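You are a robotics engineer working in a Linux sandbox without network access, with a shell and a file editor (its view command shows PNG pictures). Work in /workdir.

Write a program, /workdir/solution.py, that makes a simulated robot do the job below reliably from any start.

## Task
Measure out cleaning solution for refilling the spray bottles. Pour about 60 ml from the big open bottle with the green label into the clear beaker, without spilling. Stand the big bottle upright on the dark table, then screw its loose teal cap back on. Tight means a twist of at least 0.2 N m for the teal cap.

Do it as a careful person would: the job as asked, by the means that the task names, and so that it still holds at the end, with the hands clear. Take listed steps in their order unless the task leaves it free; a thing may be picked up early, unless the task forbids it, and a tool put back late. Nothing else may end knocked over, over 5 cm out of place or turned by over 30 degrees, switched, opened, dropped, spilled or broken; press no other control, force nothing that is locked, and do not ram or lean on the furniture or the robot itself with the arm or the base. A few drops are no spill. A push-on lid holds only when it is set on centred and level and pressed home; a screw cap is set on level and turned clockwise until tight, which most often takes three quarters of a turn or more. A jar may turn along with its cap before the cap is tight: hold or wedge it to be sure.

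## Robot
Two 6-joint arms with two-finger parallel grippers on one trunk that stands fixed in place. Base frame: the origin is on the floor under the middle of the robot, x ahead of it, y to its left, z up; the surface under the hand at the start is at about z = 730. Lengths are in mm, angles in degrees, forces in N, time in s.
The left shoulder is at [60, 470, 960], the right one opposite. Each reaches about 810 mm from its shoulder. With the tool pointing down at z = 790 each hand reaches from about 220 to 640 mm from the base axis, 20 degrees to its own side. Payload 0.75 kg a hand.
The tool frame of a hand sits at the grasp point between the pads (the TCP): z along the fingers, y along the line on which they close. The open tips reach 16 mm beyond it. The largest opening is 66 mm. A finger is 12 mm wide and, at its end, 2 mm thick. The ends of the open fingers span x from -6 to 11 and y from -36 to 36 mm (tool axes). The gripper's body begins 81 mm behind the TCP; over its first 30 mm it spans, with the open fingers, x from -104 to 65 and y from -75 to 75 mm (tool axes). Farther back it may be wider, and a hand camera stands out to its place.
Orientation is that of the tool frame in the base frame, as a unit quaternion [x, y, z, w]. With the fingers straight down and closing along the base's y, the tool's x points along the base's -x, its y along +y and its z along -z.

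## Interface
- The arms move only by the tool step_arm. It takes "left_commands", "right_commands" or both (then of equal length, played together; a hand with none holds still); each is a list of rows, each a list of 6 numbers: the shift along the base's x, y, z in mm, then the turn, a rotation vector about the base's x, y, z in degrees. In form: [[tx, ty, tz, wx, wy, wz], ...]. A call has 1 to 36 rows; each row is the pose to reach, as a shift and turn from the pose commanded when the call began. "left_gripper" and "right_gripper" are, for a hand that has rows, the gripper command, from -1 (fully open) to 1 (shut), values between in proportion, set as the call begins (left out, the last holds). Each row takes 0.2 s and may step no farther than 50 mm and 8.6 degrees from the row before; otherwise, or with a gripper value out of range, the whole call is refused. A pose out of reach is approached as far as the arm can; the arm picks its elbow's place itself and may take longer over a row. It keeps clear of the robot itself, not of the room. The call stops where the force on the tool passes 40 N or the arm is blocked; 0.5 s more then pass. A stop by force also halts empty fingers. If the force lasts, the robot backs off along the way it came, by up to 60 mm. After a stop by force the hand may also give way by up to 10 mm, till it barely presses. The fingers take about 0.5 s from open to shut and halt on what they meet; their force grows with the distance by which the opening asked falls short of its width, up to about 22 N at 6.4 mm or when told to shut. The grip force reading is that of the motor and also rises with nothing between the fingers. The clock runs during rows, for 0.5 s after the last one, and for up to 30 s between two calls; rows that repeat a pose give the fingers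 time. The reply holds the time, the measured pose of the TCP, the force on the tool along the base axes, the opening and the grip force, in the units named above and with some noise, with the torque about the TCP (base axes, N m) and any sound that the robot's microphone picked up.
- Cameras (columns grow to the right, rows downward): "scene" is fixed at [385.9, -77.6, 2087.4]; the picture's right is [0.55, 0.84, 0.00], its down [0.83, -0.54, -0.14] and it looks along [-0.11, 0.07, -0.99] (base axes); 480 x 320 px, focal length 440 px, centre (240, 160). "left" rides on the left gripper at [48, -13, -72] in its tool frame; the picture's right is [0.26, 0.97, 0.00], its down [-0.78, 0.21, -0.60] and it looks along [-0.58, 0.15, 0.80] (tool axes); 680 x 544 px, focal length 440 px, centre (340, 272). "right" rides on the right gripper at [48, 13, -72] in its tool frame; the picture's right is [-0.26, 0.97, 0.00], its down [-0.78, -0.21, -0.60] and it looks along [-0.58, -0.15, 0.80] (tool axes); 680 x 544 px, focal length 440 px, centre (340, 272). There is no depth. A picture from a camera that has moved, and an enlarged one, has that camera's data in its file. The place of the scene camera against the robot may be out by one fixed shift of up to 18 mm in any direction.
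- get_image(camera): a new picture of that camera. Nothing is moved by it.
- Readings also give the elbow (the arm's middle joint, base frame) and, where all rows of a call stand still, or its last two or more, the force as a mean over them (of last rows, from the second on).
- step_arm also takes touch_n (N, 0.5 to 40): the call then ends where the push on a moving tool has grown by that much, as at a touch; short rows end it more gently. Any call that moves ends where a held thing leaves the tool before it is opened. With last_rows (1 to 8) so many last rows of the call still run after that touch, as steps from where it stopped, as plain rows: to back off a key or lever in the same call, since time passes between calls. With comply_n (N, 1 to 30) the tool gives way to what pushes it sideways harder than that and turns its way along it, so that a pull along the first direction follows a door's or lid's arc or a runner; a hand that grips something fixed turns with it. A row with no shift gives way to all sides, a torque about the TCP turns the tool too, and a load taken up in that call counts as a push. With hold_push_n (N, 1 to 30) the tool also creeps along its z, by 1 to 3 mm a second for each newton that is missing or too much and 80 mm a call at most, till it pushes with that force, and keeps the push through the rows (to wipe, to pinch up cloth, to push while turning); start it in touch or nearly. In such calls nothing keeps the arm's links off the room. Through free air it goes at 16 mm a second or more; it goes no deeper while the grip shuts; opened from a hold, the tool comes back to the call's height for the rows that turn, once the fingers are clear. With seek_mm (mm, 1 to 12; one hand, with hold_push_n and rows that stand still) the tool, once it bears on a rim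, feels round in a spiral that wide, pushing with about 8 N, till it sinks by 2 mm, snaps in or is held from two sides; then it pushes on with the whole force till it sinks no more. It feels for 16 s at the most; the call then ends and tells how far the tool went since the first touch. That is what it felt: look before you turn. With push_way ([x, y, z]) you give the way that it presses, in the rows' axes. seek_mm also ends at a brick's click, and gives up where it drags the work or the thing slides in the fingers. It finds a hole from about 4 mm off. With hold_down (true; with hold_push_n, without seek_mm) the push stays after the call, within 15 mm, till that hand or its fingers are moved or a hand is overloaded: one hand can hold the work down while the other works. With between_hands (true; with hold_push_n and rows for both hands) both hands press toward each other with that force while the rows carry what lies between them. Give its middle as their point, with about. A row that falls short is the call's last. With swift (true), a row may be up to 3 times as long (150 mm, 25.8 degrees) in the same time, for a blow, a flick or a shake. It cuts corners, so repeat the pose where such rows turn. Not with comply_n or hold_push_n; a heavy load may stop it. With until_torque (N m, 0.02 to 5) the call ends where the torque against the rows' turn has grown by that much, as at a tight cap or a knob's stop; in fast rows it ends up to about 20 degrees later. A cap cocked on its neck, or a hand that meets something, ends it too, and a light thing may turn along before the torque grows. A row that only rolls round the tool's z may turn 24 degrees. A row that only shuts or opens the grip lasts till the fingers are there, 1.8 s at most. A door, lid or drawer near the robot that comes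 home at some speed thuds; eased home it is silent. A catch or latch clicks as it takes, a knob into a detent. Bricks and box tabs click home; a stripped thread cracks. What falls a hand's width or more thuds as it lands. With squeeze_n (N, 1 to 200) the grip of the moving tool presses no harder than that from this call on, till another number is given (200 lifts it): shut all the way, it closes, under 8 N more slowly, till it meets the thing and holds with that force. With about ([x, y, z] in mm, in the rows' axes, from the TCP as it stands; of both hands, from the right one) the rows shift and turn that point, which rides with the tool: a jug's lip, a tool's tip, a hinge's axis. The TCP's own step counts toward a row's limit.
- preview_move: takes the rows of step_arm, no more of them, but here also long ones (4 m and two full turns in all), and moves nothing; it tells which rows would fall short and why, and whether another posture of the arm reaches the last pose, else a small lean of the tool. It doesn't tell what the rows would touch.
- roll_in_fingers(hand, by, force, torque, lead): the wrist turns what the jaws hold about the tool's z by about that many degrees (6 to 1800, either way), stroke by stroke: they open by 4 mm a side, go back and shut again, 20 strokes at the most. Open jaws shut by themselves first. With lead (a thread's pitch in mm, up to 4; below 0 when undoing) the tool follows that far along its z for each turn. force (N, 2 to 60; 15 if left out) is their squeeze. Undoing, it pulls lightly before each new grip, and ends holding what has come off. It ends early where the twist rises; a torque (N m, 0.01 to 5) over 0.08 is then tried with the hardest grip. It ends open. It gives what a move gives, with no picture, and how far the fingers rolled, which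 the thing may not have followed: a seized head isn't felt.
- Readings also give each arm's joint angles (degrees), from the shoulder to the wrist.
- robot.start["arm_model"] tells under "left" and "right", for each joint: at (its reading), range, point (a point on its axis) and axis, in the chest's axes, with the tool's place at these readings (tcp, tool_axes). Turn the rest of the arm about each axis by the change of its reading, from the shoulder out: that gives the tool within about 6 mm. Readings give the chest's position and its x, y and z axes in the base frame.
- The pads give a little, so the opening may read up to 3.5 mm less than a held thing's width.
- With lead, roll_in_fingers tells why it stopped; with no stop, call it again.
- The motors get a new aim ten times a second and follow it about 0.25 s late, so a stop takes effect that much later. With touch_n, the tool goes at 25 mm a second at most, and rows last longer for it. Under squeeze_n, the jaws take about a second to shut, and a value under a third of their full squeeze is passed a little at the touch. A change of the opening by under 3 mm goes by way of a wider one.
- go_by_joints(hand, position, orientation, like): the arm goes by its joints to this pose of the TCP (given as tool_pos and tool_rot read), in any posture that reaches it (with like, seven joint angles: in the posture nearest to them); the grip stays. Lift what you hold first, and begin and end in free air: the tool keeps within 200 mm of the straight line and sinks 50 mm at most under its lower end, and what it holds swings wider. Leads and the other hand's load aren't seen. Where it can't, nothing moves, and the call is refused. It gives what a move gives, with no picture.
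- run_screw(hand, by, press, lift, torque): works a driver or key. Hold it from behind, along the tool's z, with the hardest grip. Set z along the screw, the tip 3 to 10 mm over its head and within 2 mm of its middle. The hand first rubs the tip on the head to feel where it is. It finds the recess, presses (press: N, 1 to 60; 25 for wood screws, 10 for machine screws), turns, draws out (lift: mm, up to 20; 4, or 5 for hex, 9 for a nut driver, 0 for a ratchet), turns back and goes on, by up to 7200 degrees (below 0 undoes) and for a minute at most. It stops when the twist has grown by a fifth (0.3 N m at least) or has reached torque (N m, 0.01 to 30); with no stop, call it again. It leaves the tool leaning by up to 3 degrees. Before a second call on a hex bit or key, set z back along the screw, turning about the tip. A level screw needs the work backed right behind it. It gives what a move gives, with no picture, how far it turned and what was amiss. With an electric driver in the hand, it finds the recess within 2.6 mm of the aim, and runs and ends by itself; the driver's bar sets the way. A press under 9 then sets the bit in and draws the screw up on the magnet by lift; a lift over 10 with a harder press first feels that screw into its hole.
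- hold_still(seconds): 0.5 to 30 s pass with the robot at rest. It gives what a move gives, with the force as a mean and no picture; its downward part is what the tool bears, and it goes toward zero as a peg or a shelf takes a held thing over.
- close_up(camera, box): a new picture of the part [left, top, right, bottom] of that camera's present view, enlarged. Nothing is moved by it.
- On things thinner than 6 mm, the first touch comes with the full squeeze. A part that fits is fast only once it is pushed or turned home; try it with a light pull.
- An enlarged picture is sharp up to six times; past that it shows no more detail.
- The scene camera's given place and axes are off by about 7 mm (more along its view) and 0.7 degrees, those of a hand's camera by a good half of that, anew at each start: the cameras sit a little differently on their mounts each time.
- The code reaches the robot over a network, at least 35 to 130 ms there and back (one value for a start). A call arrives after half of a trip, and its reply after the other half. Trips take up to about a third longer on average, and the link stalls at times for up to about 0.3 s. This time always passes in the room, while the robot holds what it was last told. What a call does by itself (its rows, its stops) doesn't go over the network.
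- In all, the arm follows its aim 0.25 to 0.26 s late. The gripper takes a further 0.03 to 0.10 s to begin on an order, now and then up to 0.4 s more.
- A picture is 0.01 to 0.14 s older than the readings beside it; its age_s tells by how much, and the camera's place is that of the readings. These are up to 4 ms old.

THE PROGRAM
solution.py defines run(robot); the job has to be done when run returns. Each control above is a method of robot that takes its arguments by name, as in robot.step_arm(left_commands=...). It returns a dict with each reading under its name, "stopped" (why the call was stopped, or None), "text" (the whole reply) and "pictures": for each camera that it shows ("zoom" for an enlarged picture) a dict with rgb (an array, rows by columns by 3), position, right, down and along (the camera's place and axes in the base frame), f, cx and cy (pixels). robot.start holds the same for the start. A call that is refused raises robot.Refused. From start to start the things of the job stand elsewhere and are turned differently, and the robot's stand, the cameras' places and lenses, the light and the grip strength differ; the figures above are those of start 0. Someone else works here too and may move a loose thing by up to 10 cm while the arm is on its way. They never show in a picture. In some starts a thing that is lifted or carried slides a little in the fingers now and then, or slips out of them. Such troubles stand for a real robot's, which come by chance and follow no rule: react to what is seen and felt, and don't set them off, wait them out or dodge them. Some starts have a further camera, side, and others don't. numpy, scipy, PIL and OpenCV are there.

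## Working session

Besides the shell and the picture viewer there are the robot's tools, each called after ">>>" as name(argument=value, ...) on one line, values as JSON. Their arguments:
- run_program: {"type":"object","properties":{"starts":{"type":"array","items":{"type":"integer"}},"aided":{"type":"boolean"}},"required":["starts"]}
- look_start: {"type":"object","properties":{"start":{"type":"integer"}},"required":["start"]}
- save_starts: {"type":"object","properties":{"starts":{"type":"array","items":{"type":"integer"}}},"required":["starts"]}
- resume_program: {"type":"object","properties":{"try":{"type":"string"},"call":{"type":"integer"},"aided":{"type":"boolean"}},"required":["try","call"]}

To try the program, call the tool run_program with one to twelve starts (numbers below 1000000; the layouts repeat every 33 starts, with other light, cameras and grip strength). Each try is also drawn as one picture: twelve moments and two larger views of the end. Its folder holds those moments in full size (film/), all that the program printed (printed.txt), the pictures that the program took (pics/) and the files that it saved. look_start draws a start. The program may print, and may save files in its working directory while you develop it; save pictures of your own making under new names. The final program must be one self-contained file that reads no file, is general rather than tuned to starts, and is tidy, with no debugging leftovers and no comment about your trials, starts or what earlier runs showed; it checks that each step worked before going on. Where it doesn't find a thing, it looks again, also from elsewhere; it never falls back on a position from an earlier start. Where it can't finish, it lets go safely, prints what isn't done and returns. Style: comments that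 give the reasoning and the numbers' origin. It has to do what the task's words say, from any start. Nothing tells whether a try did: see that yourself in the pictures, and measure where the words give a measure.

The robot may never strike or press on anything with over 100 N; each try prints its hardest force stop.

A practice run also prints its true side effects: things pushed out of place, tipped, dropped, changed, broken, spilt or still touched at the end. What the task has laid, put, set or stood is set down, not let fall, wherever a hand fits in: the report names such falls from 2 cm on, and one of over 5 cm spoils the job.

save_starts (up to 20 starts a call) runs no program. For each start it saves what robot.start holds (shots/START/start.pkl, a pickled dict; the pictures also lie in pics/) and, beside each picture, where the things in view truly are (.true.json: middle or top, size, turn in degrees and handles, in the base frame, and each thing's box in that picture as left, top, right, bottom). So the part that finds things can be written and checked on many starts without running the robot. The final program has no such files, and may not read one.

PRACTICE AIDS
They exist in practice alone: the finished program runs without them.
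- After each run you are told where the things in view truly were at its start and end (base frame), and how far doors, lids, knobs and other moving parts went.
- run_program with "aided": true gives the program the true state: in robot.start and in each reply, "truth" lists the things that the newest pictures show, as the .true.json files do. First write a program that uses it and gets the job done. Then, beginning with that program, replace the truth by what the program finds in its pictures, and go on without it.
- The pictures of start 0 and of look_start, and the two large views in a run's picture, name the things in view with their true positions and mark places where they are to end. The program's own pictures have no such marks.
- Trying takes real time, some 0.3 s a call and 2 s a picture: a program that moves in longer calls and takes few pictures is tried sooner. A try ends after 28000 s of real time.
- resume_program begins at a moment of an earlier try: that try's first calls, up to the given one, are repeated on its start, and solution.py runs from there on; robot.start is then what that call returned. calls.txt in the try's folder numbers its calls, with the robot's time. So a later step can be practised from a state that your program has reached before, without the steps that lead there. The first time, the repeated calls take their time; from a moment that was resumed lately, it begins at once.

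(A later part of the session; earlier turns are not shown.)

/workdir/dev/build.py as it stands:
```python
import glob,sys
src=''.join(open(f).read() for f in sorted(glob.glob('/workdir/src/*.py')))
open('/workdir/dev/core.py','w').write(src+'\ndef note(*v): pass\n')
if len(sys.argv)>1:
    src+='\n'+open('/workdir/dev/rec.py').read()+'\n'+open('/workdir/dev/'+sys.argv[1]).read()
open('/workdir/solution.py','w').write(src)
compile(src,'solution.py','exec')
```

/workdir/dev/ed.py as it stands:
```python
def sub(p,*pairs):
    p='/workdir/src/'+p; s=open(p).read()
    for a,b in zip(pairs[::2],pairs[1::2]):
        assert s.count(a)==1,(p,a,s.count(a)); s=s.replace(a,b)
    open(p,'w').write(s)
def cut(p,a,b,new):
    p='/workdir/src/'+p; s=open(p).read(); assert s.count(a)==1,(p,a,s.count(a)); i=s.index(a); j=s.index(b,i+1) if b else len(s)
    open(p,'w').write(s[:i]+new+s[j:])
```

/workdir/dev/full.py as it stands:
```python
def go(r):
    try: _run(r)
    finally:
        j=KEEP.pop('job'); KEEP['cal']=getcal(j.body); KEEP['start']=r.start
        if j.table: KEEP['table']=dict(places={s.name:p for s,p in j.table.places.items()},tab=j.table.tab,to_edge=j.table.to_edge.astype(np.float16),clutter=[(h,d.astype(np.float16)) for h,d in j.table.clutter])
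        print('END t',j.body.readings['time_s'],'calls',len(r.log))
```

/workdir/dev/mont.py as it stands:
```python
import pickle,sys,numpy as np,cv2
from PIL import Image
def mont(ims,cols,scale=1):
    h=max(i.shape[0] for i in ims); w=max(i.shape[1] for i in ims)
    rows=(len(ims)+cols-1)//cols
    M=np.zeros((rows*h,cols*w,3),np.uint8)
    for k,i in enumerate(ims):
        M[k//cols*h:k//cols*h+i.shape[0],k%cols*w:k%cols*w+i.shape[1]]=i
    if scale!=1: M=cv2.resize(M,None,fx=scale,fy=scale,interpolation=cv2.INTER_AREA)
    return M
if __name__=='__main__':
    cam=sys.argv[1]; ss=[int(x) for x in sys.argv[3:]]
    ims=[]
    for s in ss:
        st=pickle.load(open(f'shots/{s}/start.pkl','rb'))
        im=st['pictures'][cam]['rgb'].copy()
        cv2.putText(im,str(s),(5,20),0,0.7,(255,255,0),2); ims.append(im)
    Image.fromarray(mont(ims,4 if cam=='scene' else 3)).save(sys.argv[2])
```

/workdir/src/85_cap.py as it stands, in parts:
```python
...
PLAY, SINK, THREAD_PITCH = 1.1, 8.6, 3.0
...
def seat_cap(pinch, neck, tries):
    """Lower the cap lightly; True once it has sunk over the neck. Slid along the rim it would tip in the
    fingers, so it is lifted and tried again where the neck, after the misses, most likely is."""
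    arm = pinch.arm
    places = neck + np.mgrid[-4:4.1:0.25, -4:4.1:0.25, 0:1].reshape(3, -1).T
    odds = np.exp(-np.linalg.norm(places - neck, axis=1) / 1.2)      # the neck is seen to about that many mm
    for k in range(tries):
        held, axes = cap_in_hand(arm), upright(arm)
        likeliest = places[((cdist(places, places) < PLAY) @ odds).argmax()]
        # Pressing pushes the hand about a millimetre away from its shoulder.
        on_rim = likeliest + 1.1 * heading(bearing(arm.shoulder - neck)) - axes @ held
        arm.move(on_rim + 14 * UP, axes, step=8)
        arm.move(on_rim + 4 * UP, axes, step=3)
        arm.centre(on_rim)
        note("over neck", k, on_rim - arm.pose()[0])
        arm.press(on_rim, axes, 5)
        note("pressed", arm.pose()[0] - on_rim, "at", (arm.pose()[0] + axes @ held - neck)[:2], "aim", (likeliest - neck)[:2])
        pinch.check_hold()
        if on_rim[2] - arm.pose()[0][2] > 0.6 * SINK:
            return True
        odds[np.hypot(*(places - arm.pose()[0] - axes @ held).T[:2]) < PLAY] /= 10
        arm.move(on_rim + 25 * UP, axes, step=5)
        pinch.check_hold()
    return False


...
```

```bash
cd /workdir && python3 - <<'E'
import sys; sys.path.insert(0,'dev')
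from ed import *
sub('85_cap.py','axis=1) / 1.2)      # the neck is seen to about that many mm','axis=1) / 0.6)      # the neck is seen to 1.2 mm on average',
'< PLAY] /= 10','< PLAY] /= 20')
E
python3 dev/build.py full.py && cat src/30_calibration.py src/40_survey.py src/50_finding.py
```

```text
# ---------------------------------------------------------------- edges

def log_colours(view, sigma=0.8):
    """Logarithms make contrast independent of light and exposure; 8 damps the grain in the dark."""
    return blur(np.log(view.rgb.astype(np.float32) + 8), sigma)


def line_points(view, first, last, count):
    """Pixels along a straight edge in space, and their normals."""
    pixels = view.project(first + (last - first) * np.linspace(0.1, 0.9, count)[:, None])
    along = unit(pixels[-1] - pixels[0])
    return pixels, np.tile([-along[1], along[0]], (count, 1))


def steps_across(image, pixels, normals, reach, spacing=0.5):
    """The offsets, and at each the image's step over 2 px along the normals."""
    offsets = np.arange(-reach, reach + 0.01, spacing)
    places = pixels[:, None] + offsets[:, None] * normals[:, None]
    return offsets, sample(image, places + normals[:, None]) - sample(image, places - normals[:, None])


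# ---------------------------------------------------------------- the fingers in their own camera

TIP_Z = 16.0               # given: the tips reach this far beyond the TCP
TIP_X = 3.1                # their middle lies this far to the camera's side of it (measured)


def finger_edges(width):
    """The straight edges that outline the fingers in the hand's camera (tool frame), as
    triangulated from pictures at three openings: the tip, the inner side and the back."""
    edges = []
    for side in (-1, 1):
        tip = np.array([TIP_X, side * width / 2, TIP_Z])
        edges += [(tip + [4.9, 0, 0], tip - [4.9, 0, 0]),
                  (tip - [4.9, 0, 0], tip + [-19.5, side * 4.1, -40]),
                  (tip + [4.9, side * 2.6, 0], tip + [11.9, side * 18.1, -35])]
    return edges


def finger_mask(arm, picture, width, margin=7):
    """Where the fingers hide the picture."""
    view = View(picture, arm.camera_place, arm.camera_axes)
    mask = np.zeros(view.rgb.shape[:2], np.uint8)
    edges = finger_edges(width)
    for tip, inner, back in (edges[:3], edges[3:]):
        corners = [view.project(np.array(edge)) for edge in (inner, back)]
        outline = [pixel for first, last in corners for pixel in (first, first + 10 * (last - first))]
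        cv2.fillConvexPoly(mask, cv2.convexHull(np.int32(outline + [view.project(tip[0])])), 1)
    return cv2.distanceTransform(1 - mask, cv2.DIST_L2, 3) < margin * view.f / 440


def find_finger_edges(arm, pictures, width):
    """Pixels on each finger edge. The fingers stay put while the background changes, so their
    edges add up over the pictures."""
    image = blur(np.mean([np.log(p["rgb"].astype(np.float32).mean(2) + 8) for p in pictures], 0), 1.0)
    edges = finger_edges(width)

    def outline(place):
        view = View(pictures[0], place, arm.camera_axes)
        pixels, normals = map(np.concatenate, zip(*[line_points(view, *edge, 12) for edge in edges]))
        middles = view.project([[0, -width / 2 - 8, -5], [0, width / 2 + 8, -5]]).repeat(36, 0)
        return pixels, normals * np.sign(((pixels - middles) * normals).sum(1))[:, None], view.inside(pixels, 4)

    place = arm.camera_place
    for reach, spacing in ((12, 1.5), (1.5, 0.5)):     # the mount is off by about 4 mm
        smooth = blur(image, 1.5 * spacing)
        shifts = np.mgrid[(slice(-reach, reach + 0.01, spacing),) * 3].reshape(3, -1).T
        pixels, normals, seen = outline(place)
        # Over so few millimetres the pixels move in proportion.
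        motion = np.stack([outline(place + axis)[0] - outline(place - axis)[0] for axis in np.eye(3)]) / 2
        places = (pixels + np.einsum("sa,apc->spc", shifts, motion))[:, seen]
        steps = sample(smooth, places + 2 * normals[seen]) - sample(smooth, places - 2 * normals[seen])
        place = place + shifts[np.clip(steps, 0, 0.4).sum(1).argmax()]
    pixels, normals, seen = outline(place)
    offsets, steps = steps_across(image, pixels, normals, 4, 0.2)
    found = pixels + offsets[steps.argmax(1)][:, None] * normals
    good = seen & (steps.max(1) > 0.05)
    return [(edge, found[k * 12:k * 12 + 12][good[k * 12:k * 12 + 12]]) for k, edge in enumerate(edges)]


# ---------------------------------------------------------------- the table seen from above

PLAN_CORNER = np.array([130.0, -700.0])    # the plan covers what the arms can reach of the table
PLAN_MM = 1.5                              # a pixel's size; its rows run along x, its columns along y
PLAN_SHAPE = (560, 940)


def plan_pixels(points):
    return (np.asarray(points, float)[..., 1::-1] - PLAN_CORNER[::-1]) / PLAN_MM


def plan_points(pixels, z=TABLE_Z):
    flat = PLAN_CORNER + np.asarray(pixels, float)[..., ::-1] * PLAN_MM
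    return np.concatenate([flat, np.full_like(flat[..., :1], z)], -1)


def to_plan(view, image, z=TABLE_Z):
    """The image laid on the level plane at height z, and where the view shows that plane."""
    camera = np.array([[view.f, 0, view.centre[0]], [0, view.f, view.centre[1]], [0, 0, 1]])
    origin = np.append(PLAN_CORNER, z) - view.position
    mapping = camera @ view.axes @ np.column_stack([[0, PLAN_MM, 0], [PLAN_MM, 0, 0], origin])
    flags = cv2.INTER_LINEAR | cv2.WARP_INVERSE_MAP
    plan = cv2.warpPerspective(image, mapping, PLAN_SHAPE[::-1], flags=flags, borderMode=cv2.BORDER_REPLICATE)
    usable = (view.steep & ~view.hidden).astype(np.float32)
    return plan, cv2.warpPerspective(usable, mapping, PLAN_SHAPE[::-1], flags=flags) > 0.99


def masked_blur(image, mask, sigma):
    mask = mask.astype(np.float32)
    return blur(image * mask, sigma) / (blur(mask, sigma) + 1e-6)


def marbling(view):
    """The table's pattern of 3 to 15 mm at even contrast, and where it shows. Contrast over 5 %
    comes from things or glare, which differ from view to view."""
    grey, seen = to_plan(view, blur(view.rgb.astype(np.float32).sum(2), 0.6))
    grey = np.log(grey + 10)
    pattern = masked_blur(grey, seen, 1.0) - masked_blur(grey, seen, 4.0)
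    contrast = np.sqrt(masked_blur(pattern ** 2, seen, 5.0))
    seen &= contrast < 0.05
    return (np.clip(pattern / (contrast + 0.002), -2.5, 2.5) * seen).astype(np.float32), seen


def match_marbling(view, table, reach_mm, half=16):
    """Pairs of a pixel in the view and the pixel of the table's plan that shows the same spot."""
    pattern, seen = marbling(view)
    reach = int(reach_mm / PLAN_MM)
    padded = np.pad(table, reach)
    pairs = []
    for row in range(half, PLAN_SHAPE[0] - half, half):
        for column in range(half, PLAN_SHAPE[1] - half, half):
            patch = np.s_[row - half:row + half + 1, column - half:column + half + 1]
            if seen[patch].mean() < 0.8 or np.count_nonzero(table[patch]) < 2 * half ** 2:
                continue
            window = padded[row - half:row + half + 2 * reach + 1, column - half:column + half + 2 * reach + 1]
            likeness = cv2.matchTemplate(window, pattern[patch], cv2.TM_CCORR) / (pattern[patch] ** 2).sum()
            j, i = np.unravel_index(likeness.argmax(), likeness.shape)
            if likeness[j, i] > 0.35 and 0 < min(i, j) and max(i, j) < 2 * reach:
                fine = [(a - c) / (2 * (a - 2 * b + c) - 1e-9)        # the top of a parabola
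                        for a, b, c in (likeness[j, i - 1:i + 2], likeness[j - 1:j + 2, i])]
                pairs.append([column, row, column + i - reach + fine[0], row + j - reach + fine[1]])
    pairs = np.array(pairs).reshape(-1, 4)
    if len(pairs) >= 12:
        _, agree = cv2.findHomography(pairs[:, :2], pairs[:, 2:], cv2.RANSAC, 1.5)
        if agree is not None and agree.sum() >= 12:
            pairs = pairs[agree.ravel() > 0]
            return view.project(plan_points(pairs[:, :2])), pairs[:, 2:]
    return np.zeros((0, 2)), np.zeros((0, 2))


def calibrate(body, tiles, shots):
    """Find the errors of the joints' readings and of the three cameras' places.

    The readings are off by up to 6 degrees, mostly as a fixed offset in each joint. The hands'
    cameras see the same marbling as the scene camera (tiles), so the offsets are those that make
    all views (shots: arm, readings, picture) agree; the fingers tie each camera to its tool."""
    scene = body.scene
    patterns = [marbling(body.scene_view(tile)) for tile in tiles]
    table = (sum(p for p, _ in patterns) / np.maximum(sum(s.astype(int) for _, s in patterns), 1)).astype(np.float32)
    arms = list(body.arms.values())
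    mounts = [(arm.camera_place, arm.camera_axes) for arm in arms]
    fingers = [find_finger_edges(arm, [s[2] for s in shots if s[0] is arm], arm.read("width")) for arm in arms]
    # The stated sizes of the errors (mm, degrees): scene camera; each arm's joints, camera and base.
    spread = np.array([15] * 3 + [0.7] * 3 + ([1.5, 1, 1, 3, 3, 3] + [4] * 3 + [0.4] * 3 + [1.5] * 3) * 2)

    def apply(errors):
        body.scene = View(scene.picture, scene.position + errors[:3], scene.axes @ turn(errors[3:6]))
        for arm, (place, axes), own in zip(arms, mounts, errors[6:].reshape(2, 15)):
            arm.offsets[JOINTS], arm.base_shift = own[:6], own[12:]
            arm.camera_place, arm.camera_axes = place + own[6:9], axes @ turn(own[9:12])

    def misfit(errors, matches):
        apply(errors)
        parts = [errors / spread]
        for (arm, angles, picture), (pixels, scene_pixels) in zip(shots, matches):
            # One picture's matches share its small unmodelled error, so many count for little more than few.
            weight = min(1.0, 5 / np.sqrt(len(pixels) + 1))
            spots = body.scene.on_plane(scene_pixels, TABLE_Z)
            parts.append(weight * (arm.view(picture, angles).project(spots) - pixels).ravel())
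        for arm, edges in zip(arms, fingers):
            view = View(body.robot.start["pictures"][arm.hand], arm.camera_place, arm.camera_axes)
            for edge, pixels in edges:
                ends, normals = line_points(view, *edge, 2)
                parts.append((pixels - ends[0]) @ normals[0])
        return np.concatenate(parts)

    errors = np.zeros(len(spread))
    for reach in (66, 12):         # at first 6 degrees and the scene camera's shift may add up
        fitted, matches = body.scene, []
        for arm, angles, picture in shots:
            view = arm.view(picture, angles)
            # The table's plan was drawn with the scene camera as given: shift the view into that frame.
            middle = fitted.on_plane(fitted.centre, TABLE_Z)
            view = View(picture, scene.on_plane(scene.centre, TABLE_Z) + (view.position - middle), view.axes)
            view.hidden = finger_mask(arm, picture, arm.read("width"))
            pixels, spots = match_marbling(view, table, reach)
            matches.append((pixels, scene.project(plan_points(spots))))
        errors = least_squares(misfit, errors, args=(matches,), loss="soft_l1", x_scale=spread, max_nfev=30).x
        apply(errors)
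    for arm in arms:
        misses = [np.median(np.linalg.norm(
            arm.view(picture, angles).project(body.scene.on_plane(spots, TABLE_Z)) - pixels, axis=1))
            for (own, angles, picture), (pixels, spots) in zip(shots, matches) if own is arm and len(pixels)]
        if np.count_nonzero(np.array(misses) < 2) < 3:       # a good fit leaves about half a pixel
            apply(np.zeros(len(spread)))
            raise Failure("the %s hand's views don't agree with the scene camera's" % arm.hand)
    return errors, matches, misfit(errors, matches)


# ---------------------------------------------------------------- looking over the table

# x, y, z, yaw and pitch of the left tool (the right one's are mirrored). Together they show every
# spot in reach from three sides or more, and move all joints. The tips stay 200 mm over the table.
LOOKOUTS = [(380, 380, 1000, 35, 100), (380, 330, 1080, -20, 95), (330, 300, 1050, -90, 105),
            (470, 250, 990, -80, 95), (380, 130, 1010, -10, 92), (420, 200, 1020, -150, 100),
            (400, 120, 950, -40, 80), (330, 120, 950, -110, 115), (400, 420, 1000, 10, 80)]


def park(arm):
    """Fingers down in front of the shoulder, where the arm hides little and is in no one's way."""
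    arm.jump(np.array([300, arm.shoulder[1], 1100]), tool_axes(0, 90), OVERHAND)


def scene_tiles(body):
    """The scene camera's whole view in nine close-ups, three times as sharp."""
    height, width = body.scene.rgb.shape[:2]
    return [body.close_up("scene", np.array([i, j, i + 1, j + 1]) * ([width / 3, height / 3] * 2))
            for i in range(3) for j in range(3)]


def tour(arm, lookouts):
    """Shots (arm, readings, picture) from the lookouts."""
    side, shots = np.sign(arm.shoulder[1]), []
    for x, y, z, yaw, pitch in lookouts:
        pose = np.array([x, side * y, z]), tool_axes(side * yaw, pitch)
        if arm.solve(*pose, OVERHAND) is not None:
            arm.jump(*pose, OVERHAND)
            arm.call("hold_still", seconds=0.5)
            picture = arm.look().picture
            shots.append((arm, arm.angles(picture), picture))
    park(arm)
    return shots


def shot_view(arm, angles, picture):
    view = arm.view(picture, angles)
    view.hidden = finger_mask(arm, picture, arm.read("width"))
    return view
# ---------------------------------------------------------------- finding the things

PLAN_GRID = plan_points(np.mgrid[:PLAN_SHAPE[0], :PLAN_SHAPE[1]][::-1].transpose(1, 2, 0))
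IN_REACH = (PLAN_GRID[..., 0] > PLATE_X) & (np.hypot(PLAN_GRID[..., 0], PLAN_GRID[..., 1]) < 790) & (abs(PLAN_GRID[..., 1]) < 530)


def teal(colours):
    """The cap has 1.5 to 4 times as much green as red, the table 0.85 times."""
    red, green, blue = np.moveaxis(colours, -1, 0)
    return (green > red + 0.2) & (blue > red + 0.1) & (blue < green + 0.1)


def greenness(colours):
    """0.1 on the table and on clear or white things, 0.4 on the solution, more on the label. A warm
    or cold cast leaves it alone."""
    return 2 * colours[..., 1] - colours[..., 0] - colours[..., 2]


class Survey:
    """What a set of views shows. Glare, shadows and what stands in front differ from view to view,
    so a thing is where all views, laid on the plane at its height, agree."""

    def __init__(self, views):
        self.views, self.colours, self.tables = [], [], []
        for view in views:
            colours = log_colours(view)
            plan, seen = to_plan(view, colours)
            # The table is brown, dark, and most of what is in reach.
            brown = plan[seen & IN_REACH & (plan[..., 0] > plan[..., 2] + 0.2) & (plan[..., 1] < np.log(150))]
            if len(brown) > 2000:
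                self.views.append(view)
                self.colours.append(colours)
                self.tables.append(np.median(brown, 0))

    def vote(self, masks, height):
        """For each spot at this height: in how many views the mask is set, and how many show it."""
        votes, count = np.zeros(PLAN_SHAPE, np.float32), np.zeros(PLAN_SHAPE, np.float32)
        for view, mask in zip(self.views, masks):
            plan, seen = to_plan(view, mask.astype(np.float32), TABLE_Z + height)
            votes += plan * seen
            count += seen
        return votes, count

    def share(self, masks, height):
        """The share of the views in which the mask is set; one view alone can't make it more than half."""
        votes, count = self.vote(masks, height)
        return votes / np.maximum(count, 2)

    def blob(self, masks, heights, radius, allowed):
        """The place that the masks fill out to this radius and not far beyond, with a score up to 1."""
        share = np.min([self.share(masks, height) for height in heights], 0)
        full = (share > 0.7).astype(np.float32)
        beyond = (2.5 ** 2 * disc_mean(full, 2.5 * radius) - 1.7 ** 2 * disc_mean(full, 1.7 * radius)) / (2.5 ** 2 - 1.7 ** 2)
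        return peak(disc_mean(share, radius) - 3 * beyond, allowed)

    def bottle(self, allowed):
        masks = [greenness(colours - table) > 0.17 for colours, table in zip(self.colours, self.tables)]
        return self.blob(masks, (15, 65), 29, allowed)

    def cap(self, allowed):
        return self.blob([teal(colours) for colours in self.colours], (4, 14), 11, allowed)

    def beaker(self, allowed):
        """Clear as it is, it shows as two rings: its rim and its foot."""
        score = 0
        for radius, height in BEAKER.parts[0]:
            field, count = np.zeros(PLAN_SHAPE, np.complex64), np.zeros(PLAN_SHAPE, np.float32)
            for view, colours in zip(self.views, self.colours):
                plan, seen = to_plan(view, colours.mean(2), TABLE_Z + height)
                slope = cv2.Sobel(plan, -1, 1, 0) + 1j * cv2.Sobel(plan, -1, 0, 1)
                # Squaring makes dark-to-light and light-to-dark edges alike; the marbling stays under 0.3.
                field += seen * slope ** 2 / (np.abs(slope) ** 2 + 0.3 ** 2)
                count += seen
            field /= np.maximum(count, 2)
            rows, columns = np.mgrid[-28:29, -28:29]
            ring = np.exp(-(np.hypot(rows, columns) - radius / PLAN_MM) ** 2 / 2)
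            ring = ring * np.exp(2j * np.arctan2(rows, columns)) / ring.sum()
            score = score + np.sqrt(np.maximum(
                cv2.filter2D(field.real, -1, ring.real) + cv2.filter2D(field.imag, -1, ring.imag), 0)) / 2
        return peak(score ** 2, allowed)

    def ground(self):
        """Plans of the table, of what lies or stands on it, and of what stands tall."""
        others, things = [], []
        for colours, table in zip(self.colours, self.tables):
            change = colours - table
            light = change.mean(2)
            others.append((light > 0.3) | (np.abs(change - light[..., None]).max(2) > 0.13))
            # Glare is light too, but has no sharp edges.
            sharp = np.hypot(cv2.Sobel(colours, -1, 1, 0), cv2.Sobel(colours, -1, 0, 1)).max(2) > 0.5
            things.append(cv2.morphologyEx((others[-1] & widen(sharp, 4)).view(np.uint8), cv2.MORPH_CLOSE, disc(5)))
        votes, count = self.vote(others, 0)
        bare = ((votes < 0.4 * count) & (count >= 2) & (PLAN_GRID[..., 0] > PLATE_X)).view(np.uint8)
        _, labels, sizes, _ = cv2.connectedComponentsWithStats(cv2.morphologyEx(bare, cv2.MORPH_OPEN, disc(10)))
        table = np.zeros(PLAN_SHAPE, np.uint8)
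        if len(sizes) > 1:
            largest = (labels == 1 + sizes[1:, cv2.CC_STAT_AREA].argmax()).view(np.uint8)
            cv2.fillConvexPoly(table, cv2.convexHull(cv2.findNonZero(largest)), 1)
        table = ~widen(table == 0, 5)
        # A clear bottle shows little of its wall, but its foot and, straight over that, its head.
        feet, heads = (disc_mean(self.share(things, height), 6) > 0.68 for height in (2, 88))
        tall = widen(heads & widen(feet & table, 3), 8)
        # Flat things show in nearly all views; glare, and what stands in front, in up to two thirds.
        return table, tall | widen(disc_mean(votes / np.maximum(count, 2), 8) > 0.78, 2), tall


def disc(radius):
    return cv2.getStructuringElement(cv2.MORPH_ELLIPSE, (2 * int(radius) + 1,) * 2)


def widen(mask, pixels):
    return cv2.dilate(mask.view(np.uint8), disc(pixels)) > 0


def disc_mean(plan, radius):
    kernel = disc(radius / PLAN_MM).astype(np.float32)
    return cv2.filter2D(plan, -1, kernel / kernel.sum())


def peak(score, allowed):
    score = np.where(allowed, score, -1)
    row, column = np.unravel_index(score.argmax(), score.shape)
    return plan_points([column, row]), float(score[row, column])


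def near(place, radius):
    return np.linalg.norm(PLAN_GRID[..., :2] - place[:2], axis=-1) < radius
```

>>> run_program(starts=[224,225,226,227,228,229,230])

```text
start 224: the program ran to its end; ended at 443 s after 411 calls; force stops 0; side effects: none; picture: runs/041_start224/film.png
truly, at the start (base frame, mm): solution bottle middle [395.0, -209.0, 808.0], turned -74.0 degrees; lab beaker middle [393.0, 13.0, 777.0], turned -36.0 degrees; dark table top [650.0, 42.0, 730.0], turned -180.0 degrees; white spray button middle [512.0, -525.0, 839.0], slid to -0.0 (shut 0.0, open 5.0); flip lid of the solution bottle middle [400.0, -370.0, 750.0], turned to -0.0 degrees (shut 0.0, open 150.0); white spray head middle [512.0, -525.0, 807.0], turned 70.0 degrees; teal cap middle [400.0, -370.0, 740.0], turned -180.0 degrees; pink spray button middle [583.0, -552.0, 837.0], slid to -0.0 (shut 0.0, open 5.0); white-topped spray bottle middle [512.0, -525.0, 777.0], turned 70.0 degrees; pink spray head middle [583.0, -552.0, 805.0], turned -140.0 degrees; dip tube of the white head middle [511.0, -521.0, 756.0], turned to -0.1 degrees (shut -32.0, open 32.0)
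truly, at the end (base frame, mm): solution bottle middle [275.0, -48.0, 808.0], turned -23.0 degrees; lab beaker middle [393.0, 13.0, 777.0], turned -36.0 degrees; dark table top [650.0, 42.0, 730.0], turned -180.0 degrees; white spray button middle [512.0, -525.0, 839.0], slid to -0.0 (shut 0.0, open 5.0); white spray head middle [512.0, -525.0, 807.0], turned 70.0 degrees; blue spray head middle [520.0, 400.0, 805.0], turned 0.0 degrees; pink spray button middle [583.0, -552.0, 837.0], slid to -0.0 (shut 0.0, open 5.0); blue-topped spray bottle middle [520.0, 400.0, 776.0], turned 0.0 degrees; white-topped spray bottle middle [512.0, -525.0, 777.0], turned 70.0 degrees; dip tube of the white head middle [511.0, -521.0, 756.0], turned to -0.1 degrees (shut -32.0, open 32.0); pink spray head middle [583.0, -552.0, 805.0], turned -140.0 degrees; green spray head middle [630.0, 420.0, 807.0], turned -120.0 degrees; purple spray button middle [639.0, -543.0, 837.0], slid to -0.0 (shut 0.0, open 5.0)
truly, parts that move: white spray button slides from 0 (shut) to 5 (open) mm: -0 at the start, -0 to -0 on the way, -0 at the end; flip lid of the solution bottle turns from 0 (shut) to 150 (open) degrees: -0 at the start, -0 to -0 on the way, -0 at the end; pink spray button slides from 0 (shut) to 5 (open) mm: -0 at the start, -0 to -0 on the way, -0 at the end; dip tube of the white head turns from -32 (shut) to 32 (open) degrees: -0.1 at the start, -0.1 to -0.1 on the way, -0.1 at the end; purple spray button slides from 0 (shut) to 5 (open) mm: -0 at the start, -0 to -0 on the way, -0 at the end; blue spray button slides from 0 (shut) to 5 (open) mm: -0 at the start, -0 to -0 on the way, -0 at the end; green spray button slides from 0 (shut) to 5 (open) mm: -0 at the start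, -0 to -0 on the way, -0 at the end; dip tube of the green head turns from -32 (shut) to 32 (open) degrees: -0.1 at the start, -0.1 to -0.1 on the way, -0.1 at the end
Attempt 1: the bottle has slid by 27 mm in the fingers
Done: 62 ml are in the beaker, and the bottle stands capped.
END t 442.5 calls 412

start 225: the program ran to its end; ended at 395 s after 348 calls; force stops 0; side effects: none; picture: runs/041_start225/film.png
truly, at the start (base frame, mm): solution bottle middle [587.0, -115.0, 808.0], turned 149.0 degrees; lab beaker middle [562.0, 10.0, 777.0], turned 96.0 degrees; dark table top [650.0, 92.0, 730.0], turned -180.0 degrees; flip lid of the solution bottle middle [577.0, -200.0, 750.0], turned to -0.0 degrees (shut 0.0, open 150.0); teal cap middle [577.0, -200.0, 740.0], turned -180.0 degrees; white spray button middle [689.0, -355.0, 839.0], slid to -0.0 (shut 0.0, open 5.0); white spray head middle [689.0, -355.0, 807.0], turned 70.0 degrees; white-topped spray bottle middle [689.0, -355.0, 777.0], turned 70.0 degrees; dip tube of the white head middle [688.0, -351.0, 756.0], turned to -0.1 degrees (shut -32.0, open 32.0); pink spray button middle [759.0, -381.0, 837.0], slid to -0.0 (shut 0.0, open 5.0)
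truly, at the end (base frame, mm): solution bottle middle [332.0, -70.0, 808.0], turned -172.0 degrees; lab beaker middle [562.0, 10.0, 777.0], turned 96.0 degrees; dark table top [650.0, 92.0, 730.0], turned -180.0 degrees; blue-topped spray bottle middle [520.0, 450.0, 776.0], turned 0.0 degrees
truly, parts that move: flip lid of the solution bottle turns from 0 (shut) to 150 (open) degrees: -0 at the start, -0 to -0 on the way, -0 at the end; white spray button slides from 0 (shut) to 5 (open) mm: -0 at the start, -0 to -0 on the way, -0 at the end; dip tube of the white head turns from -32 (shut) to 32 (open) degrees: -0.1 at the start, -0.1 to -0.1 on the way, -0.1 at the end; pink spray button slides from 0 (shut) to 5 (open) mm: -0 at the start, -0 to -0 on the way, -0 at the end; green spray button slides from 0 (shut) to 5 (open) mm: -0 at the start, -0 to -0 on the way, -0 at the end; dip tube of the green head turns from -32 (shut) to 32 (open) degrees: -0.1 at the start, -0.1 to -0.1 on the way, -0.1 at the end; blue spray button slides from 0 (shut) to 5 (open) mm: -0 at the start, -0 to -0 on the way, -0 at the end; purple spray button slides from 0 (shut) to 5 (open) mm: -0 at the start, -0 to -0 on the way, -0 at the end
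Done: 60 ml are in the beaker, and the bottle stands capped.
END t 395.3 calls 349

start 226: the program ran to its end; ended at 366 s after 349 calls; force stops 0; side effects: none; picture: runs/041_start226/film.png
truly, at the start (base frame, mm): solution bottle middle [425.0, -22.0, 808.0], turned -86.0 degrees; lab beaker middle [365.0, 99.0, 777.0], turned -166.0 degrees; dark table top [600.0, 92.0, 730.0], turned -180.0 degrees; flip lid of the solution bottle middle [350.0, -154.0, 750.0], turned to -0.0 degrees (shut 0.0, open 150.0); teal cap middle [350.0, -154.0, 740.0], turned -180.0 degrees; white spray head middle [462.0, -309.0, 807.0], turned 70.0 degrees; white-topped spray bottle middle [462.0, -309.0, 777.0], turned 70.0 degrees; dip tube of the white head middle [461.0, -305.0, 756.0], turned to -0.1 degrees (shut -32.0, open 32.0); purple spray head middle [589.0, -327.0, 805.0], turned -30.0 degrees; purple-topped spray bottle middle [589.0, -327.0, 776.0], turned -30.0 degrees; dip tube of the purple head middle [585.0, -328.0, 756.0], turned to -0.1 degrees (shut -32.0, open 32.0); blue-topped spray bottle middle [470.0, 450.0, 776.0], turned 0.0 degrees
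truly, at the end (base frame, mm): solution bottle middle [282.0, -70.0, 808.0], turned -42.0 degrees; lab beaker middle [365.0, 99.0, 777.0], turned -166.0 degrees; white spray button middle [462.0, -309.0, 839.0], slid to -0.0 (shut 0.0, open 5.0); white spray head middle [462.0, -309.0, 807.0], turned 70.0 degrees; blue-topped spray bottle middle [470.0, 450.0, 776.0], turned 0.0 degrees; pink spray button middle [533.0, -336.0, 837.0], slid to -0.0 (shut 0.0, open 5.0); pink spray head middle [533.0, -336.0, 805.0], turned -140.0 degrees; white-topped spray bottle middle [462.0, -309.0, 777.0], turned 70.0 degrees; dip tube of the white head middle [461.0, -305.0, 756.0], turned to -0.1 degrees (shut -32.0, open 32.0); purple spray head middle [589.0, -327.0, 805.0], turned -30.0 degrees; pink-topped spray bottle middle [533.0, -336.0, 776.0], turned -140.0 degrees
truly, parts that move: flip lid of the solution bottle turns from 0 (shut) to 150 (open) degrees: -0 at the start, -0 to -0 on the way, -0 at the end; dip tube of the white head turns from -32 (shut) to 32 (open) degrees: -0.1 at the start, -0.1 to -0.1 on the way, -0.1 at the end; dip tube of the purple head turns from -32 (shut) to 32 (open) degrees: -0.1 at the start, -0.1 to -0.1 on the way, -0.1 at the end; green spray button slides from 0 (shut) to 5 (open) mm: -0 at the start, -0 to -0 on the way, -0 at the end; blue spray button slides from 0 (shut) to 5 (open) mm: -0 at the start, -0 to -0 on the way, -0 at the end; dip tube of the green head turns from -32 (shut) to 32 (open) degrees: -0.1 at the start, -0.1 to -0.1 on the way, -0.1 at the end; dip tube of the pink head turns from -32 (shut) to 32 (open) degrees: -0.1 at the start, -0.1 to -0.1 on the way, -0.1 at the end; white spray button slides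 from 0 (shut) to 5 (open) mm: -0 at the start, -0 to -0 on the way, -0 at the end
Done: 62 ml are in the beaker, and the bottle stands capped.
END t 365.4 calls 349

start 227: the program ran to its end; ended at 404 s after 379 calls; force stops 0; side effects: none; picture: runs/041_start227/film.png
truly, at the start (base frame, mm): solution bottle middle [537.0, -95.0, 808.0], turned 22.0 degrees; lab beaker middle [405.0, 205.0, 777.0], turned -36.0 degrees; dark table top [750.0, 92.0, 730.0], turned 180.0 degrees; white spray button middle [430.0, -355.0, 839.0], slid to -0.0 (shut 0.0, open 5.0); flip lid of the solution bottle middle [317.0, -200.0, 750.0], turned to -0.0 degrees (shut 0.0, open 150.0); white spray head middle [430.0, -355.0, 807.0], turned 70.0 degrees; teal cap middle [317.0, -200.0, 740.0], turned 180.0 degrees; pink spray button middle [500.0, -381.0, 837.0], slid to -0.0 (shut 0.0, open 5.0); white-topped spray bottle middle [430.0, -355.0, 777.0], turned 70.0 degrees; pink spray head middle [500.0, -381.0, 805.0], turned -140.0 degrees; dip tube of the white head middle [429.0, -351.0, 756.0], turned to -0.1 degrees (shut -32.0, open 32.0); purple spray button middle [556.0, -373.0, 837.0], slid to -0.0 (shut 0.0, open 5.0); purple spray head middle [556.0, -373.0, 805.0], turned -30.0 degrees; pink-topped spray bottle middle [500.0, -381.0, 776.0], turned -140.0 degrees; dip tube of the pink head middle [503.0, -379.0, 756.0], turned to -0.1 degrees (shut -32.0, open 32.0); purple-topped spray bottle middle [556.0, -373.0, 776.0], turned -30.0 degrees
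truly, at the end (base frame, mm): solution bottle middle [353.0, -74.0, 808.0], turned 60.0 degrees; lab beaker middle [405.0, 205.0, 777.0], turned -36.0 degrees; white spray button middle [430.0, -355.0, 839.0], slid to -0.0 (shut 0.0, open 5.0); white spray head middle [430.0, -355.0, 807.0], turned 70.0 degrees; pink spray button middle [500.0, -381.0, 837.0], slid to -0.0 (shut 0.0, open 5.0); pink spray head middle [500.0, -381.0, 805.0], turned -140.0 degrees; white-topped spray bottle middle [430.0, -355.0, 777.0], turned 70.0 degrees; purple spray button middle [556.0, -373.0, 837.0], slid to -0.0 (shut 0.0, open 5.0); dip tube of the white head middle [429.0, -351.0, 756.0], turned to -0.1 degrees (shut -32.0, open 32.0); purple spray head middle [556.0, -373.0, 805.0], turned -30.0 degrees; pink-topped spray bottle middle [500.0, -381.0, 776.0], turned -140.0 degrees; dip tube of the pink head middle [503.0, -379.0, 756.0], turned to -0.1 degrees (shut -32.0, open 32.0); purple-topped spray bottle middle [556.0, -373.0, 776.0], turned -30.0 degrees
truly, parts that move: white spray button slides from 0 (shut) to 5 (open) mm: -0 at the start, -0 to -0 on the way, -0 at the end; flip lid of the solution bottle turns from 0 (shut) to 150 (open) degrees: -0 at the start, -0 to -0 on the way, -0 at the end; pink spray button slides from 0 (shut) to 5 (open) mm: -0 at the start, -0 to -0 on the way, -0 at the end; dip tube of the white head turns from -32 (shut) to 32 (open) degrees: -0.1 at the start, -0.1 to -0.1 on the way, -0.1 at the end; purple spray button slides from 0 (shut) to 5 (open) mm: -0 at the start, -0 to -0 on the way, -0 at the end; dip tube of the pink head turns from -32 (shut) to 32 (open) degrees: -0.1 at the start, -0.1 to -0.1 on the way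, -0.1 at the end; dip tube of the purple head turns from -32 (shut) to 32 (open) degrees: -0.1 at the start, -0.1 to -0.1 on the way, -0.1 at the end; blue spray button slides from 0 (shut) to 5 (open) mm: -0 at the start, -0 to -0 on the way, -0 at the end
Done: 62 ml are in the beaker, and the bottle stands capped.
END t 403.7 calls 380

start 228: the program ran to its end; ended at 408 s after 363 calls; force stops 0; side effects: none; picture: runs/041_start228/film.png
truly, at the start (base frame, mm): solution bottle middle [506.0, 74.0, 808.0], turned -153.0 degrees; lab beaker middle [601.0, 308.0, 777.0], turned 127.0 degrees; dark table top [700.0, 92.0, 730.0], turned -180.0 degrees; blue spray button middle [570.0, 450.0, 837.0], slid to -0.0 (shut 0.0, open 5.0); blue spray head middle [570.0, 450.0, 805.0], turned 0.0 degrees; blue-topped spray bottle middle [570.0, 450.0, 776.0], turned 0.0 degrees; flip lid of the solution bottle middle [450.0, -83.0, 750.0], turned to -0.0 degrees (shut 0.0, open 150.0); teal cap middle [450.0, -83.0, 740.0], turned -180.0 degrees; white spray button middle [562.0, -238.0, 839.0], slid to -0.0 (shut 0.0, open 5.0); green spray button middle [680.0, 470.0, 839.0], slid to -0.0 (shut 0.0, open 5.0); green spray head middle [680.0, 470.0, 807.0], turned -120.0 degrees; white spray head middle [562.0, -238.0, 807.0], turned 70.0 degrees; green-topped spray bottle middle [680.0, 470.0, 777.0], turned -120.0 degrees
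truly, at the end (base frame, mm): solution bottle middle [313.0, -48.0, 808.0], turned 132.0 degrees; lab beaker middle [601.0, 308.0, 777.0], turned 127.0 degrees; dark table top [700.0, 92.0, 730.0], turned -180.0 degrees; blue spray button middle [570.0, 450.0, 837.0], slid to -0.0 (shut 0.0, open 5.0); blue spray head middle [570.0, 450.0, 805.0], turned 0.0 degrees; blue-topped spray bottle middle [570.0, 450.0, 776.0], turned 0.0 degrees; white spray button middle [562.0, -238.0, 839.0], slid to -0.0 (shut 0.0, open 5.0)
truly, parts that move: blue spray button slides from 0 (shut) to 5 (open) mm: -0 at the start, -0 to -0 on the way, -0 at the end; flip lid of the solution bottle turns from 0 (shut) to 150 (open) degrees: -0 at the start, -0 to -0 on the way, -0 at the end; white spray button slides from 0 (shut) to 5 (open) mm: -0 at the start, -0 to -0 on the way, -0 at the end; green spray button slides from 0 (shut) to 5 (open) mm: -0 at the start, -0 to -0 on the way, -0 at the end; dip tube of the green head turns from -32 (shut) to 32 (open) degrees: -0.1 at the start, -0.1 to -0.1 on the way, -0.1 at the end; dip tube of the white head turns from -32 (shut) to 32 (open) degrees: -0.1 at the start, -0.1 to -0.1 on the way, -0.1 at the end; pink spray button slides from 0 (shut) to 5 (open) mm: -0 at the start, -0 to -0 on the way, -0 at the end; purple spray button slides from 0 (shut) to 5 (open) mm: -0 at the start, -0 to -0 on the way, -0 at the end
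Done: 57 ml are in the beaker, and the bottle stands capped.
END t 407.8 calls 364

start 229: the program ran to its end; ended at 338 s after 316 calls; force stops 0; side effects: none; picture: runs/041_start229/film.png
truly, at the start (base frame, mm): solution bottle middle [474.0, -189.0, 808.0], turned 105.0 degrees; lab beaker middle [422.0, 87.0, 777.0], turned -4.0 degrees; dark table top [650.0, 92.0, 730.0], turned 180.0 degrees; white spray button middle [421.0, -355.0, 839.0], slid to -0.0 (shut 0.0, open 5.0); white spray head middle [421.0, -355.0, 807.0], turned 70.0 degrees; pink spray button middle [491.0, -381.0, 837.0], slid to -0.0 (shut 0.0, open 5.0); pink spray head middle [491.0, -381.0, 805.0], turned -140.0 degrees; purple spray button middle [548.0, -373.0, 837.0], slid to -0.0 (shut 0.0, open 5.0); flip lid of the solution bottle middle [308.0, -200.0, 750.0], turned to -0.0 degrees (shut 0.0, open 150.0); white-topped spray bottle middle [421.0, -355.0, 777.0], turned 70.0 degrees; dip tube of the white head middle [420.0, -351.0, 756.0], turned to -0.1 degrees (shut -32.0, open 32.0); purple spray head middle [548.0, -373.0, 805.0], turned -30.0 degrees; pink-topped spray bottle middle [491.0, -381.0, 776.0], turned -140.0 degrees; dip tube of the pink head middle [494.0, -379.0, 756.0], turned to -0.1 degrees (shut -32.0, open 32.0); purple-topped spray bottle middle [548.0, -373.0, 776.0], turned -30.0 degrees; dip tube of the purple head middle [544.0, -375.0, 756.0], turned to -0.1 degrees (shut -32.0, open 32.0)
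truly, at the end (base frame, mm): solution bottle middle [289.0, -17.0, 808.0], turned -168.0 degrees; lab beaker middle [422.0, 87.0, 777.0], turned -4.0 degrees; dark table top [650.0, 92.0, 730.0], turned 180.0 degrees; white spray button middle [421.0, -355.0, 839.0], slid to -0.0 (shut 0.0, open 5.0); white spray head middle [421.0, -355.0, 807.0], turned 70.0 degrees; pink spray button middle [491.0, -381.0, 837.0], slid to -0.0 (shut 0.0, open 5.0); pink spray head middle [491.0, -381.0, 805.0], turned -140.0 degrees; blue spray head middle [520.0, 450.0, 805.0], turned 0.0 degrees; white-topped spray bottle middle [421.0, -355.0, 777.0], turned 70.0 degrees; purple spray button middle [548.0, -373.0, 837.0], slid to -0.0 (shut 0.0, open 5.0); dip tube of the white head middle [420.0, -351.0, 756.0], turned to -0.1 degrees (shut -32.0, open 32.0); purple spray head middle [548.0, -373.0, 805.0], turned -30.0 degrees; pink-topped spray bottle middle [491.0, -381.0, 776.0], turned -140.0 degrees; blue-topped spray bottle middle [520.0, 450.0, 776.0], turned 0.0 degrees; dip tube of the pink head middle [494.0, -379.0, 756.0], turned to -0.1 degrees (shut -32.0, open 32.0); purple-topped spray bottle middle [548.0, -373.0, 776.0], turned -30.0 degrees
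truly, parts that move: white spray button slides from 0 (shut) to 5 (open) mm: -0 at the start, -0 to -0 on the way, -0 at the end; pink spray button slides from 0 (shut) to 5 (open) mm: -0 at the start, -0 to -0 on the way, -0 at the end; purple spray button slides from 0 (shut) to 5 (open) mm: -0 at the start, -0 to -0 on the way, -0 at the end; flip lid of the solution bottle turns from 0 (shut) to 150 (open) degrees: -0 at the start, -0 to -0 on the way, -0 at the end; dip tube of the white head turns from -32 (shut) to 32 (open) degrees: -0.1 at the start, -0.1 to -0.1 on the way, -0.1 at the end; dip tube of the pink head turns from -32 (shut) to 32 (open) degrees: -0.1 at the start, -0.1 to -0.1 on the way, -0.1 at the end; dip tube of the purple head turns from -32 (shut) to 32 (open) degrees: -0.1 at the start, -0.1 to -0.1 on the way, -0.1 at the end; blue spray button slides from 0 (shut) to 5 (open) mm: -0 at the start, -0 to -0 on the way, -0 at the end
Done: 61 ml are in the beaker, and the bottle stands capped.
END t 337.9 calls 317

start 230: the program ran to its end; ended at 399 s after 345 calls; force stops 0; side effects: none; picture: runs/041_start230/film.png
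truly, at the start (base frame, mm): solution bottle middle [367.0, -119.0, 808.0], turned 155.0 degrees; lab beaker middle [543.0, 74.0, 777.0], turned 83.0 degrees; dark table top [700.0, 42.0, 730.0], turned -180.0 degrees; white spray button middle [440.0, -405.0, 839.0], slid to -0.0 (shut 0.0, open 5.0); white spray head middle [440.0, -405.0, 807.0], turned 70.0 degrees; flip lid of the solution bottle middle [328.0, -250.0, 750.0], turned to -0.0 degrees (shut 0.0, open 150.0); teal cap middle [328.0, -250.0, 740.0], turned -180.0 degrees; pink spray head middle [510.0, -431.0, 805.0], turned -140.0 degrees; white-topped spray bottle middle [440.0, -405.0, 777.0], turned 70.0 degrees; dip tube of the white head middle [439.0, -401.0, 756.0], turned to -0.1 degrees (shut -32.0, open 32.0); purple spray button middle [567.0, -423.0, 837.0], slid to -0.0 (shut 0.0, open 5.0); purple spray head middle [567.0, -423.0, 805.0], turned -30.0 degrees; pink-topped spray bottle middle [510.0, -431.0, 776.0], turned -140.0 degrees; dip tube of the pink head middle [513.0, -429.0, 756.0], turned to -0.1 degrees (shut -32.0, open 32.0); purple-topped spray bottle middle [567.0, -423.0, 776.0], turned -30.0 degrees; dip tube of the purple head middle [563.0, -424.0, 756.0], turned to -0.1 degrees (shut -32.0, open 32.0)
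truly, at the end (base frame, mm): solution bottle middle [367.0, -119.0, 808.0], turned 155.0 degrees; lab beaker middle [543.0, 74.0, 777.0], turned 83.0 degrees; dark table top [700.0, 42.0, 730.0], turned -180.0 degrees; white spray button middle [440.0, -405.0, 839.0], slid to -0.0 (shut 0.0, open 5.0); white spray head middle [440.0, -405.0, 807.0], turned 70.0 degrees; pink spray button middle [510.0, -431.0, 837.0], slid to -0.0 (shut 0.0, open 5.0); pink spray head middle [510.0, -431.0, 805.0], turned -140.0 degrees; white-topped spray bottle middle [440.0, -405.0, 777.0], turned 70.0 degrees; dip tube of the white head middle [439.0, -401.0, 756.0], turned to -0.1 degrees (shut -32.0, open 32.0); purple spray button middle [567.0, -423.0, 837.0], slid to -0.0 (shut 0.0, open 5.0); blue spray button middle [570.0, 400.0, 837.0], slid to -0.0 (shut 0.0, open 5.0); purple spray head middle [567.0, -423.0, 805.0], turned -30.0 degrees; pink-topped spray bottle middle [510.0, -431.0, 776.0], turned -140.0 degrees; blue spray head middle [570.0, 400.0, 805.0], turned 0.0 degrees; dip tube of the pink head middle [513.0, -429.0, 756.0], turned to -0.1 degrees (shut -32.0, open 32.0); flip lid of the solution bottle middle [328.0, -250.0, 750.0], turned to -0.0 degrees (shut 0.0, open 150.0)
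truly, parts that move: white spray button slides from 0 (shut) to 5 (open) mm: -0 at the start, -0 to -0 on the way, -0 at the end; flip lid of the solution bottle turns from 0 (shut) to 150 (open) degrees: -0 at the start, -0 to -0 on the way, -0 at the end; dip tube of the white head turns from -32 (shut) to 32 (open) degrees: -0.1 at the start, -0.1 to -0.1 on the way, -0.1 at the end; purple spray button slides from 0 (shut) to 5 (open) mm: -0 at the start, -0 to -0 on the way, -0 at the end; dip tube of the pink head turns from -32 (shut) to 32 (open) degrees: -0.1 at the start, -0.1 to -0.1 on the way, -0.1 at the end; dip tube of the purple head turns from -32 (shut) to 32 (open) degrees: -0.1 at the start, -0.1 to -0.1 on the way, -0.1 at the end; blue spray button slides from 0 (shut) to 5 (open) mm: -0 at the start, -0 to -0 on the way, -0 at the end; pink spray button slides from 0 (shut) to 5 (open) mm: -0 at the start, -0 to -0 on the way, -0 at the end
Attempt 1: the left hand's views don't agree with the scene camera's
Attempt 2: the left hand's views don't agree with the scene camera's
Attempt 3: the left hand's views don't agree with the scene camera's
Attempt 4: the left hand's views don't agree with the scene camera's
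Attempt 5: the left hand's views don't agree with the scene camera's
Not done: the beaker holds about 0 ml, not 60.
Not done: the cap isn't screwed on tight.
END t 399.3 calls 346
```

```bash
cd /workdir && python3 dev/sm.py 041; python3 dev/seat.py 041; python3 dev/lg.py 041_start230 5 0.5 3 4 5 6 7 8 9 10 11 14 17 20 23 26 29 32 35 38 42 45; cat dev/cal.py
```

```text
224 | POUR r-1 r24.66 [280.-45. | FAILURE 94 the bottle has slid by 27 mm in the fingers | POUR r-1 r18.61 [280.-45. | locate bottle 181 [7.67 5.44 2.  ] 0.59 | mouth [4, 0, -5]0.4 | mouth [-2, 1, 1]0.4 | mouth [4, -1, -3]0.36 | ml 61.55 | CAP right 75.0 held | slid 4.44 | seat x1 held[-1.78, -0.44, 2.22, 0.74] turned 450.0 tw [0.18, 0.2, 0.3, 0.35, 0.44] firm 2.0 | low {'bottle': 0.32, 'cap': 0.57, 'beaker': 0.59}
225 | POUR r1 r14.2 [330.-70. | mouth [3, -1, -1]0.42 | mouth [-1, 0, 0]0.41 | mouth [0, 0, 0]0.38 | ml 59.51 | move cap right [[350, -270] | CAP right -75.0 held | slid 1.59 | seat x1 held[-0.44, -0.3, -1.33, 0.78] turned 450.0 tw [0.16, 0.25, 0.27, 0.35, 0.41] firm 2.0 | low {'bottle': 0.45, 'cap': 0.65, 'beaker': 0.67}
226 | POUR r1 r15.52 [280.-70. | mouth [0, 0, -2]0.38 | mouth [0, 0, 0]0.39 | mouth [0, -1, 0]0.32 | ml 61.55 | jump go_by_joints was refused: it found no way there; nothing moved | move cap right [[325, -270] | CAP right -105.0 held | locate bottle 252 [ 1.2  -7.22  1.11] 0.61 | slid 1.54 | seat x1 held[-1.78, -0.59, 1.19, 0.75] turned 450.0 tw [0.03, 0.19, 0.26, 0.32, 0.46] firm 2.0 | low {'bottle': 0.39, 'cap': 0.56, 'beaker': 0.59}
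227 | move bottle SideGrasp right[355, -70] | POUR l1 r24.66 [355.-70. | mouth [1, 1, -1]0.49 | mouth [0, 0, 0]0.48 | mouth [0, 0, 0]0.44 | ml 61.55 | CAP right -240.0 held | slid 0.99 | seat x1 held[-0.3, -0.44, -1.48, 0.79] turned 460.0 tw [0.26, 0.23, 0.26, 0.35, 0.41] firm 8.0 | low {'bottle': 0.39, 'cap': 0.64, 'beaker': 0.66}
228 | POUR l-1 r9.8 [305.-45. | mouth [0, 5, 0]0.35 | mouth [0, 0, 0]0.37 | mouth [0, 0, 0]0.3 | ml 56.79 | put [ 1.54 -1.31  5.89] | move cap right [[350, -270] | CAP right 90.0 held | slid -0.93 | seat x2 held[1.04, -0.59, -2.96, 0.78] turned 450.0 tw [0.08, 0.25, 0.36, 0.39, 0.41] firm 2.0 | low {'bottle': 0.4, 'cap': 0.6, 'beaker': 0.63}
229 | POUR r-1 r20.5 [280.-20. | mouth [3, 2, 0]0.43 | mouth [0, 0, 0]0.46 | mouth [0, 0, -1]0.41 | ml 60.87 | CAP right 90.0 held | slid 2.0 | seat x1 held[1.33, -0.44, -3.26, 0.77] turned 470.0 tw [0.16, 0.28, 0.34, 0.39, 0.43] firm 8.0 | low {'bottle': 0.36, 'cap': 0.47, 'beaker': 0.66}
230 | FAILURE 67 the left hand's views don't agree with the scene camera's | FAILURE 136 the left hand's views don't agree with the scene camera's | FAILURE 205 the left hand's views don't agree with the scene camera's | FAILURE 274 the left hand's views don't agree with the scene camera's | FAILURE 343 the left hand's views don't agree with the scene camera's | low {}
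041_start224 r H (0.5,0.1)* | heldx -1.78 -1.78 y -0.44 | turnmean [-0.4 -0.3] z -9.77 -9.77
041_start225 r H (0.1,0.5)* | heldx -0.44 -0.44 y -0.3 | turnmean [-1.4  0.5] z -9.03 -9.03
041_start226 r H (1.3,0.3)* | heldx -1.78 -1.78 y -0.59 | turnmean [-0.7  0.1] z -10.08 -10.08
041_start227 r H (0.2,-0.0)* | heldx -0.3 -0.3 y -0.44 | turnmean [-1.3  0.5] z -8.52 -8.52
041_start228 r H (-0.6,-0.9) (0.1,0.2)* | heldx 1.19 1.04 y -0.59 | turnmean [-0.6 -0.6] z -0.86 -10.08
041_start229 r H (0.2,-0.2)* | heldx 1.33 1.33 y -0.44 | turnmean [-2.1  0.3] z -9.09 -9.09
from lg import *
from core import *
import time
def offline(L,n=None):
    class Fake: start=L[0][2]
    b=Body(Fake); tiles=[];shots=[]
    for h in HANDS: shots.append((b.arms[h],b.arms[h].angles(),Fake.start['pictures'][h]))
    for i,c,k,p in pics(L):
        if c=='scene' and k=='close_up' and len(shots)==2: tiles.append(p)
        elif c in HANDS and k=='get_image':
            b.readings=state(L,i); a=b.arms[c]
            if a.angles()[5]>0 and a.read('width')>65 and a.pose()[0][2]>900: shots.append((a,a.angles(p),p))
    b.readings=dict(Fake.start)
    return b,tiles,shots
if __name__=='__main__':
    L=load(sys.argv[1]); b,tiles,shots=offline(L); t=time.time()
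    e,m,r=calibrate(b,tiles,shots); print(time.time()-t); print(e[:6],e[6:18],e[18:],sep='\n'); print([len(x[0]) for x in m])
    for (a,q,p),(u,s) in zip(shots,m):
        if len(u): d=a.view(p,q).project(b.scene.on_plane(s,730))-u; print(a.hand[0],d.mean(0),d.std(0),end=' | ')
    print([a.camera_place for a in b.arms.values()])
    pickle.dump((b.scene.position,b.scene.axes,[(a.offsets,a.camera_place,a.camera_axes) for a in b.arms.values()]),open(f'/tmp/cal{sys.argv[1]}.pkl','wb'))
def restore(run):
    L=load(run)
    class Fake: start=L[0][2]
    b=Body(Fake); b.scene.position,b.scene.axes,A=pickle.load(open(f'/tmp/cal{run}.pkl','rb'))
    for a,x in zip(b.arms.values(),A): a.offsets,a.camera_place,a.camera_axes=x
    def view(i):
        b.readings=state(L,i); n,k,o=L[i]; p=list(o['pictures'].values())[0]
        return b.scene_view(p) if k['camera']=='scene' else b.arms[k['camera']].view(p)
    return L,b,view
```

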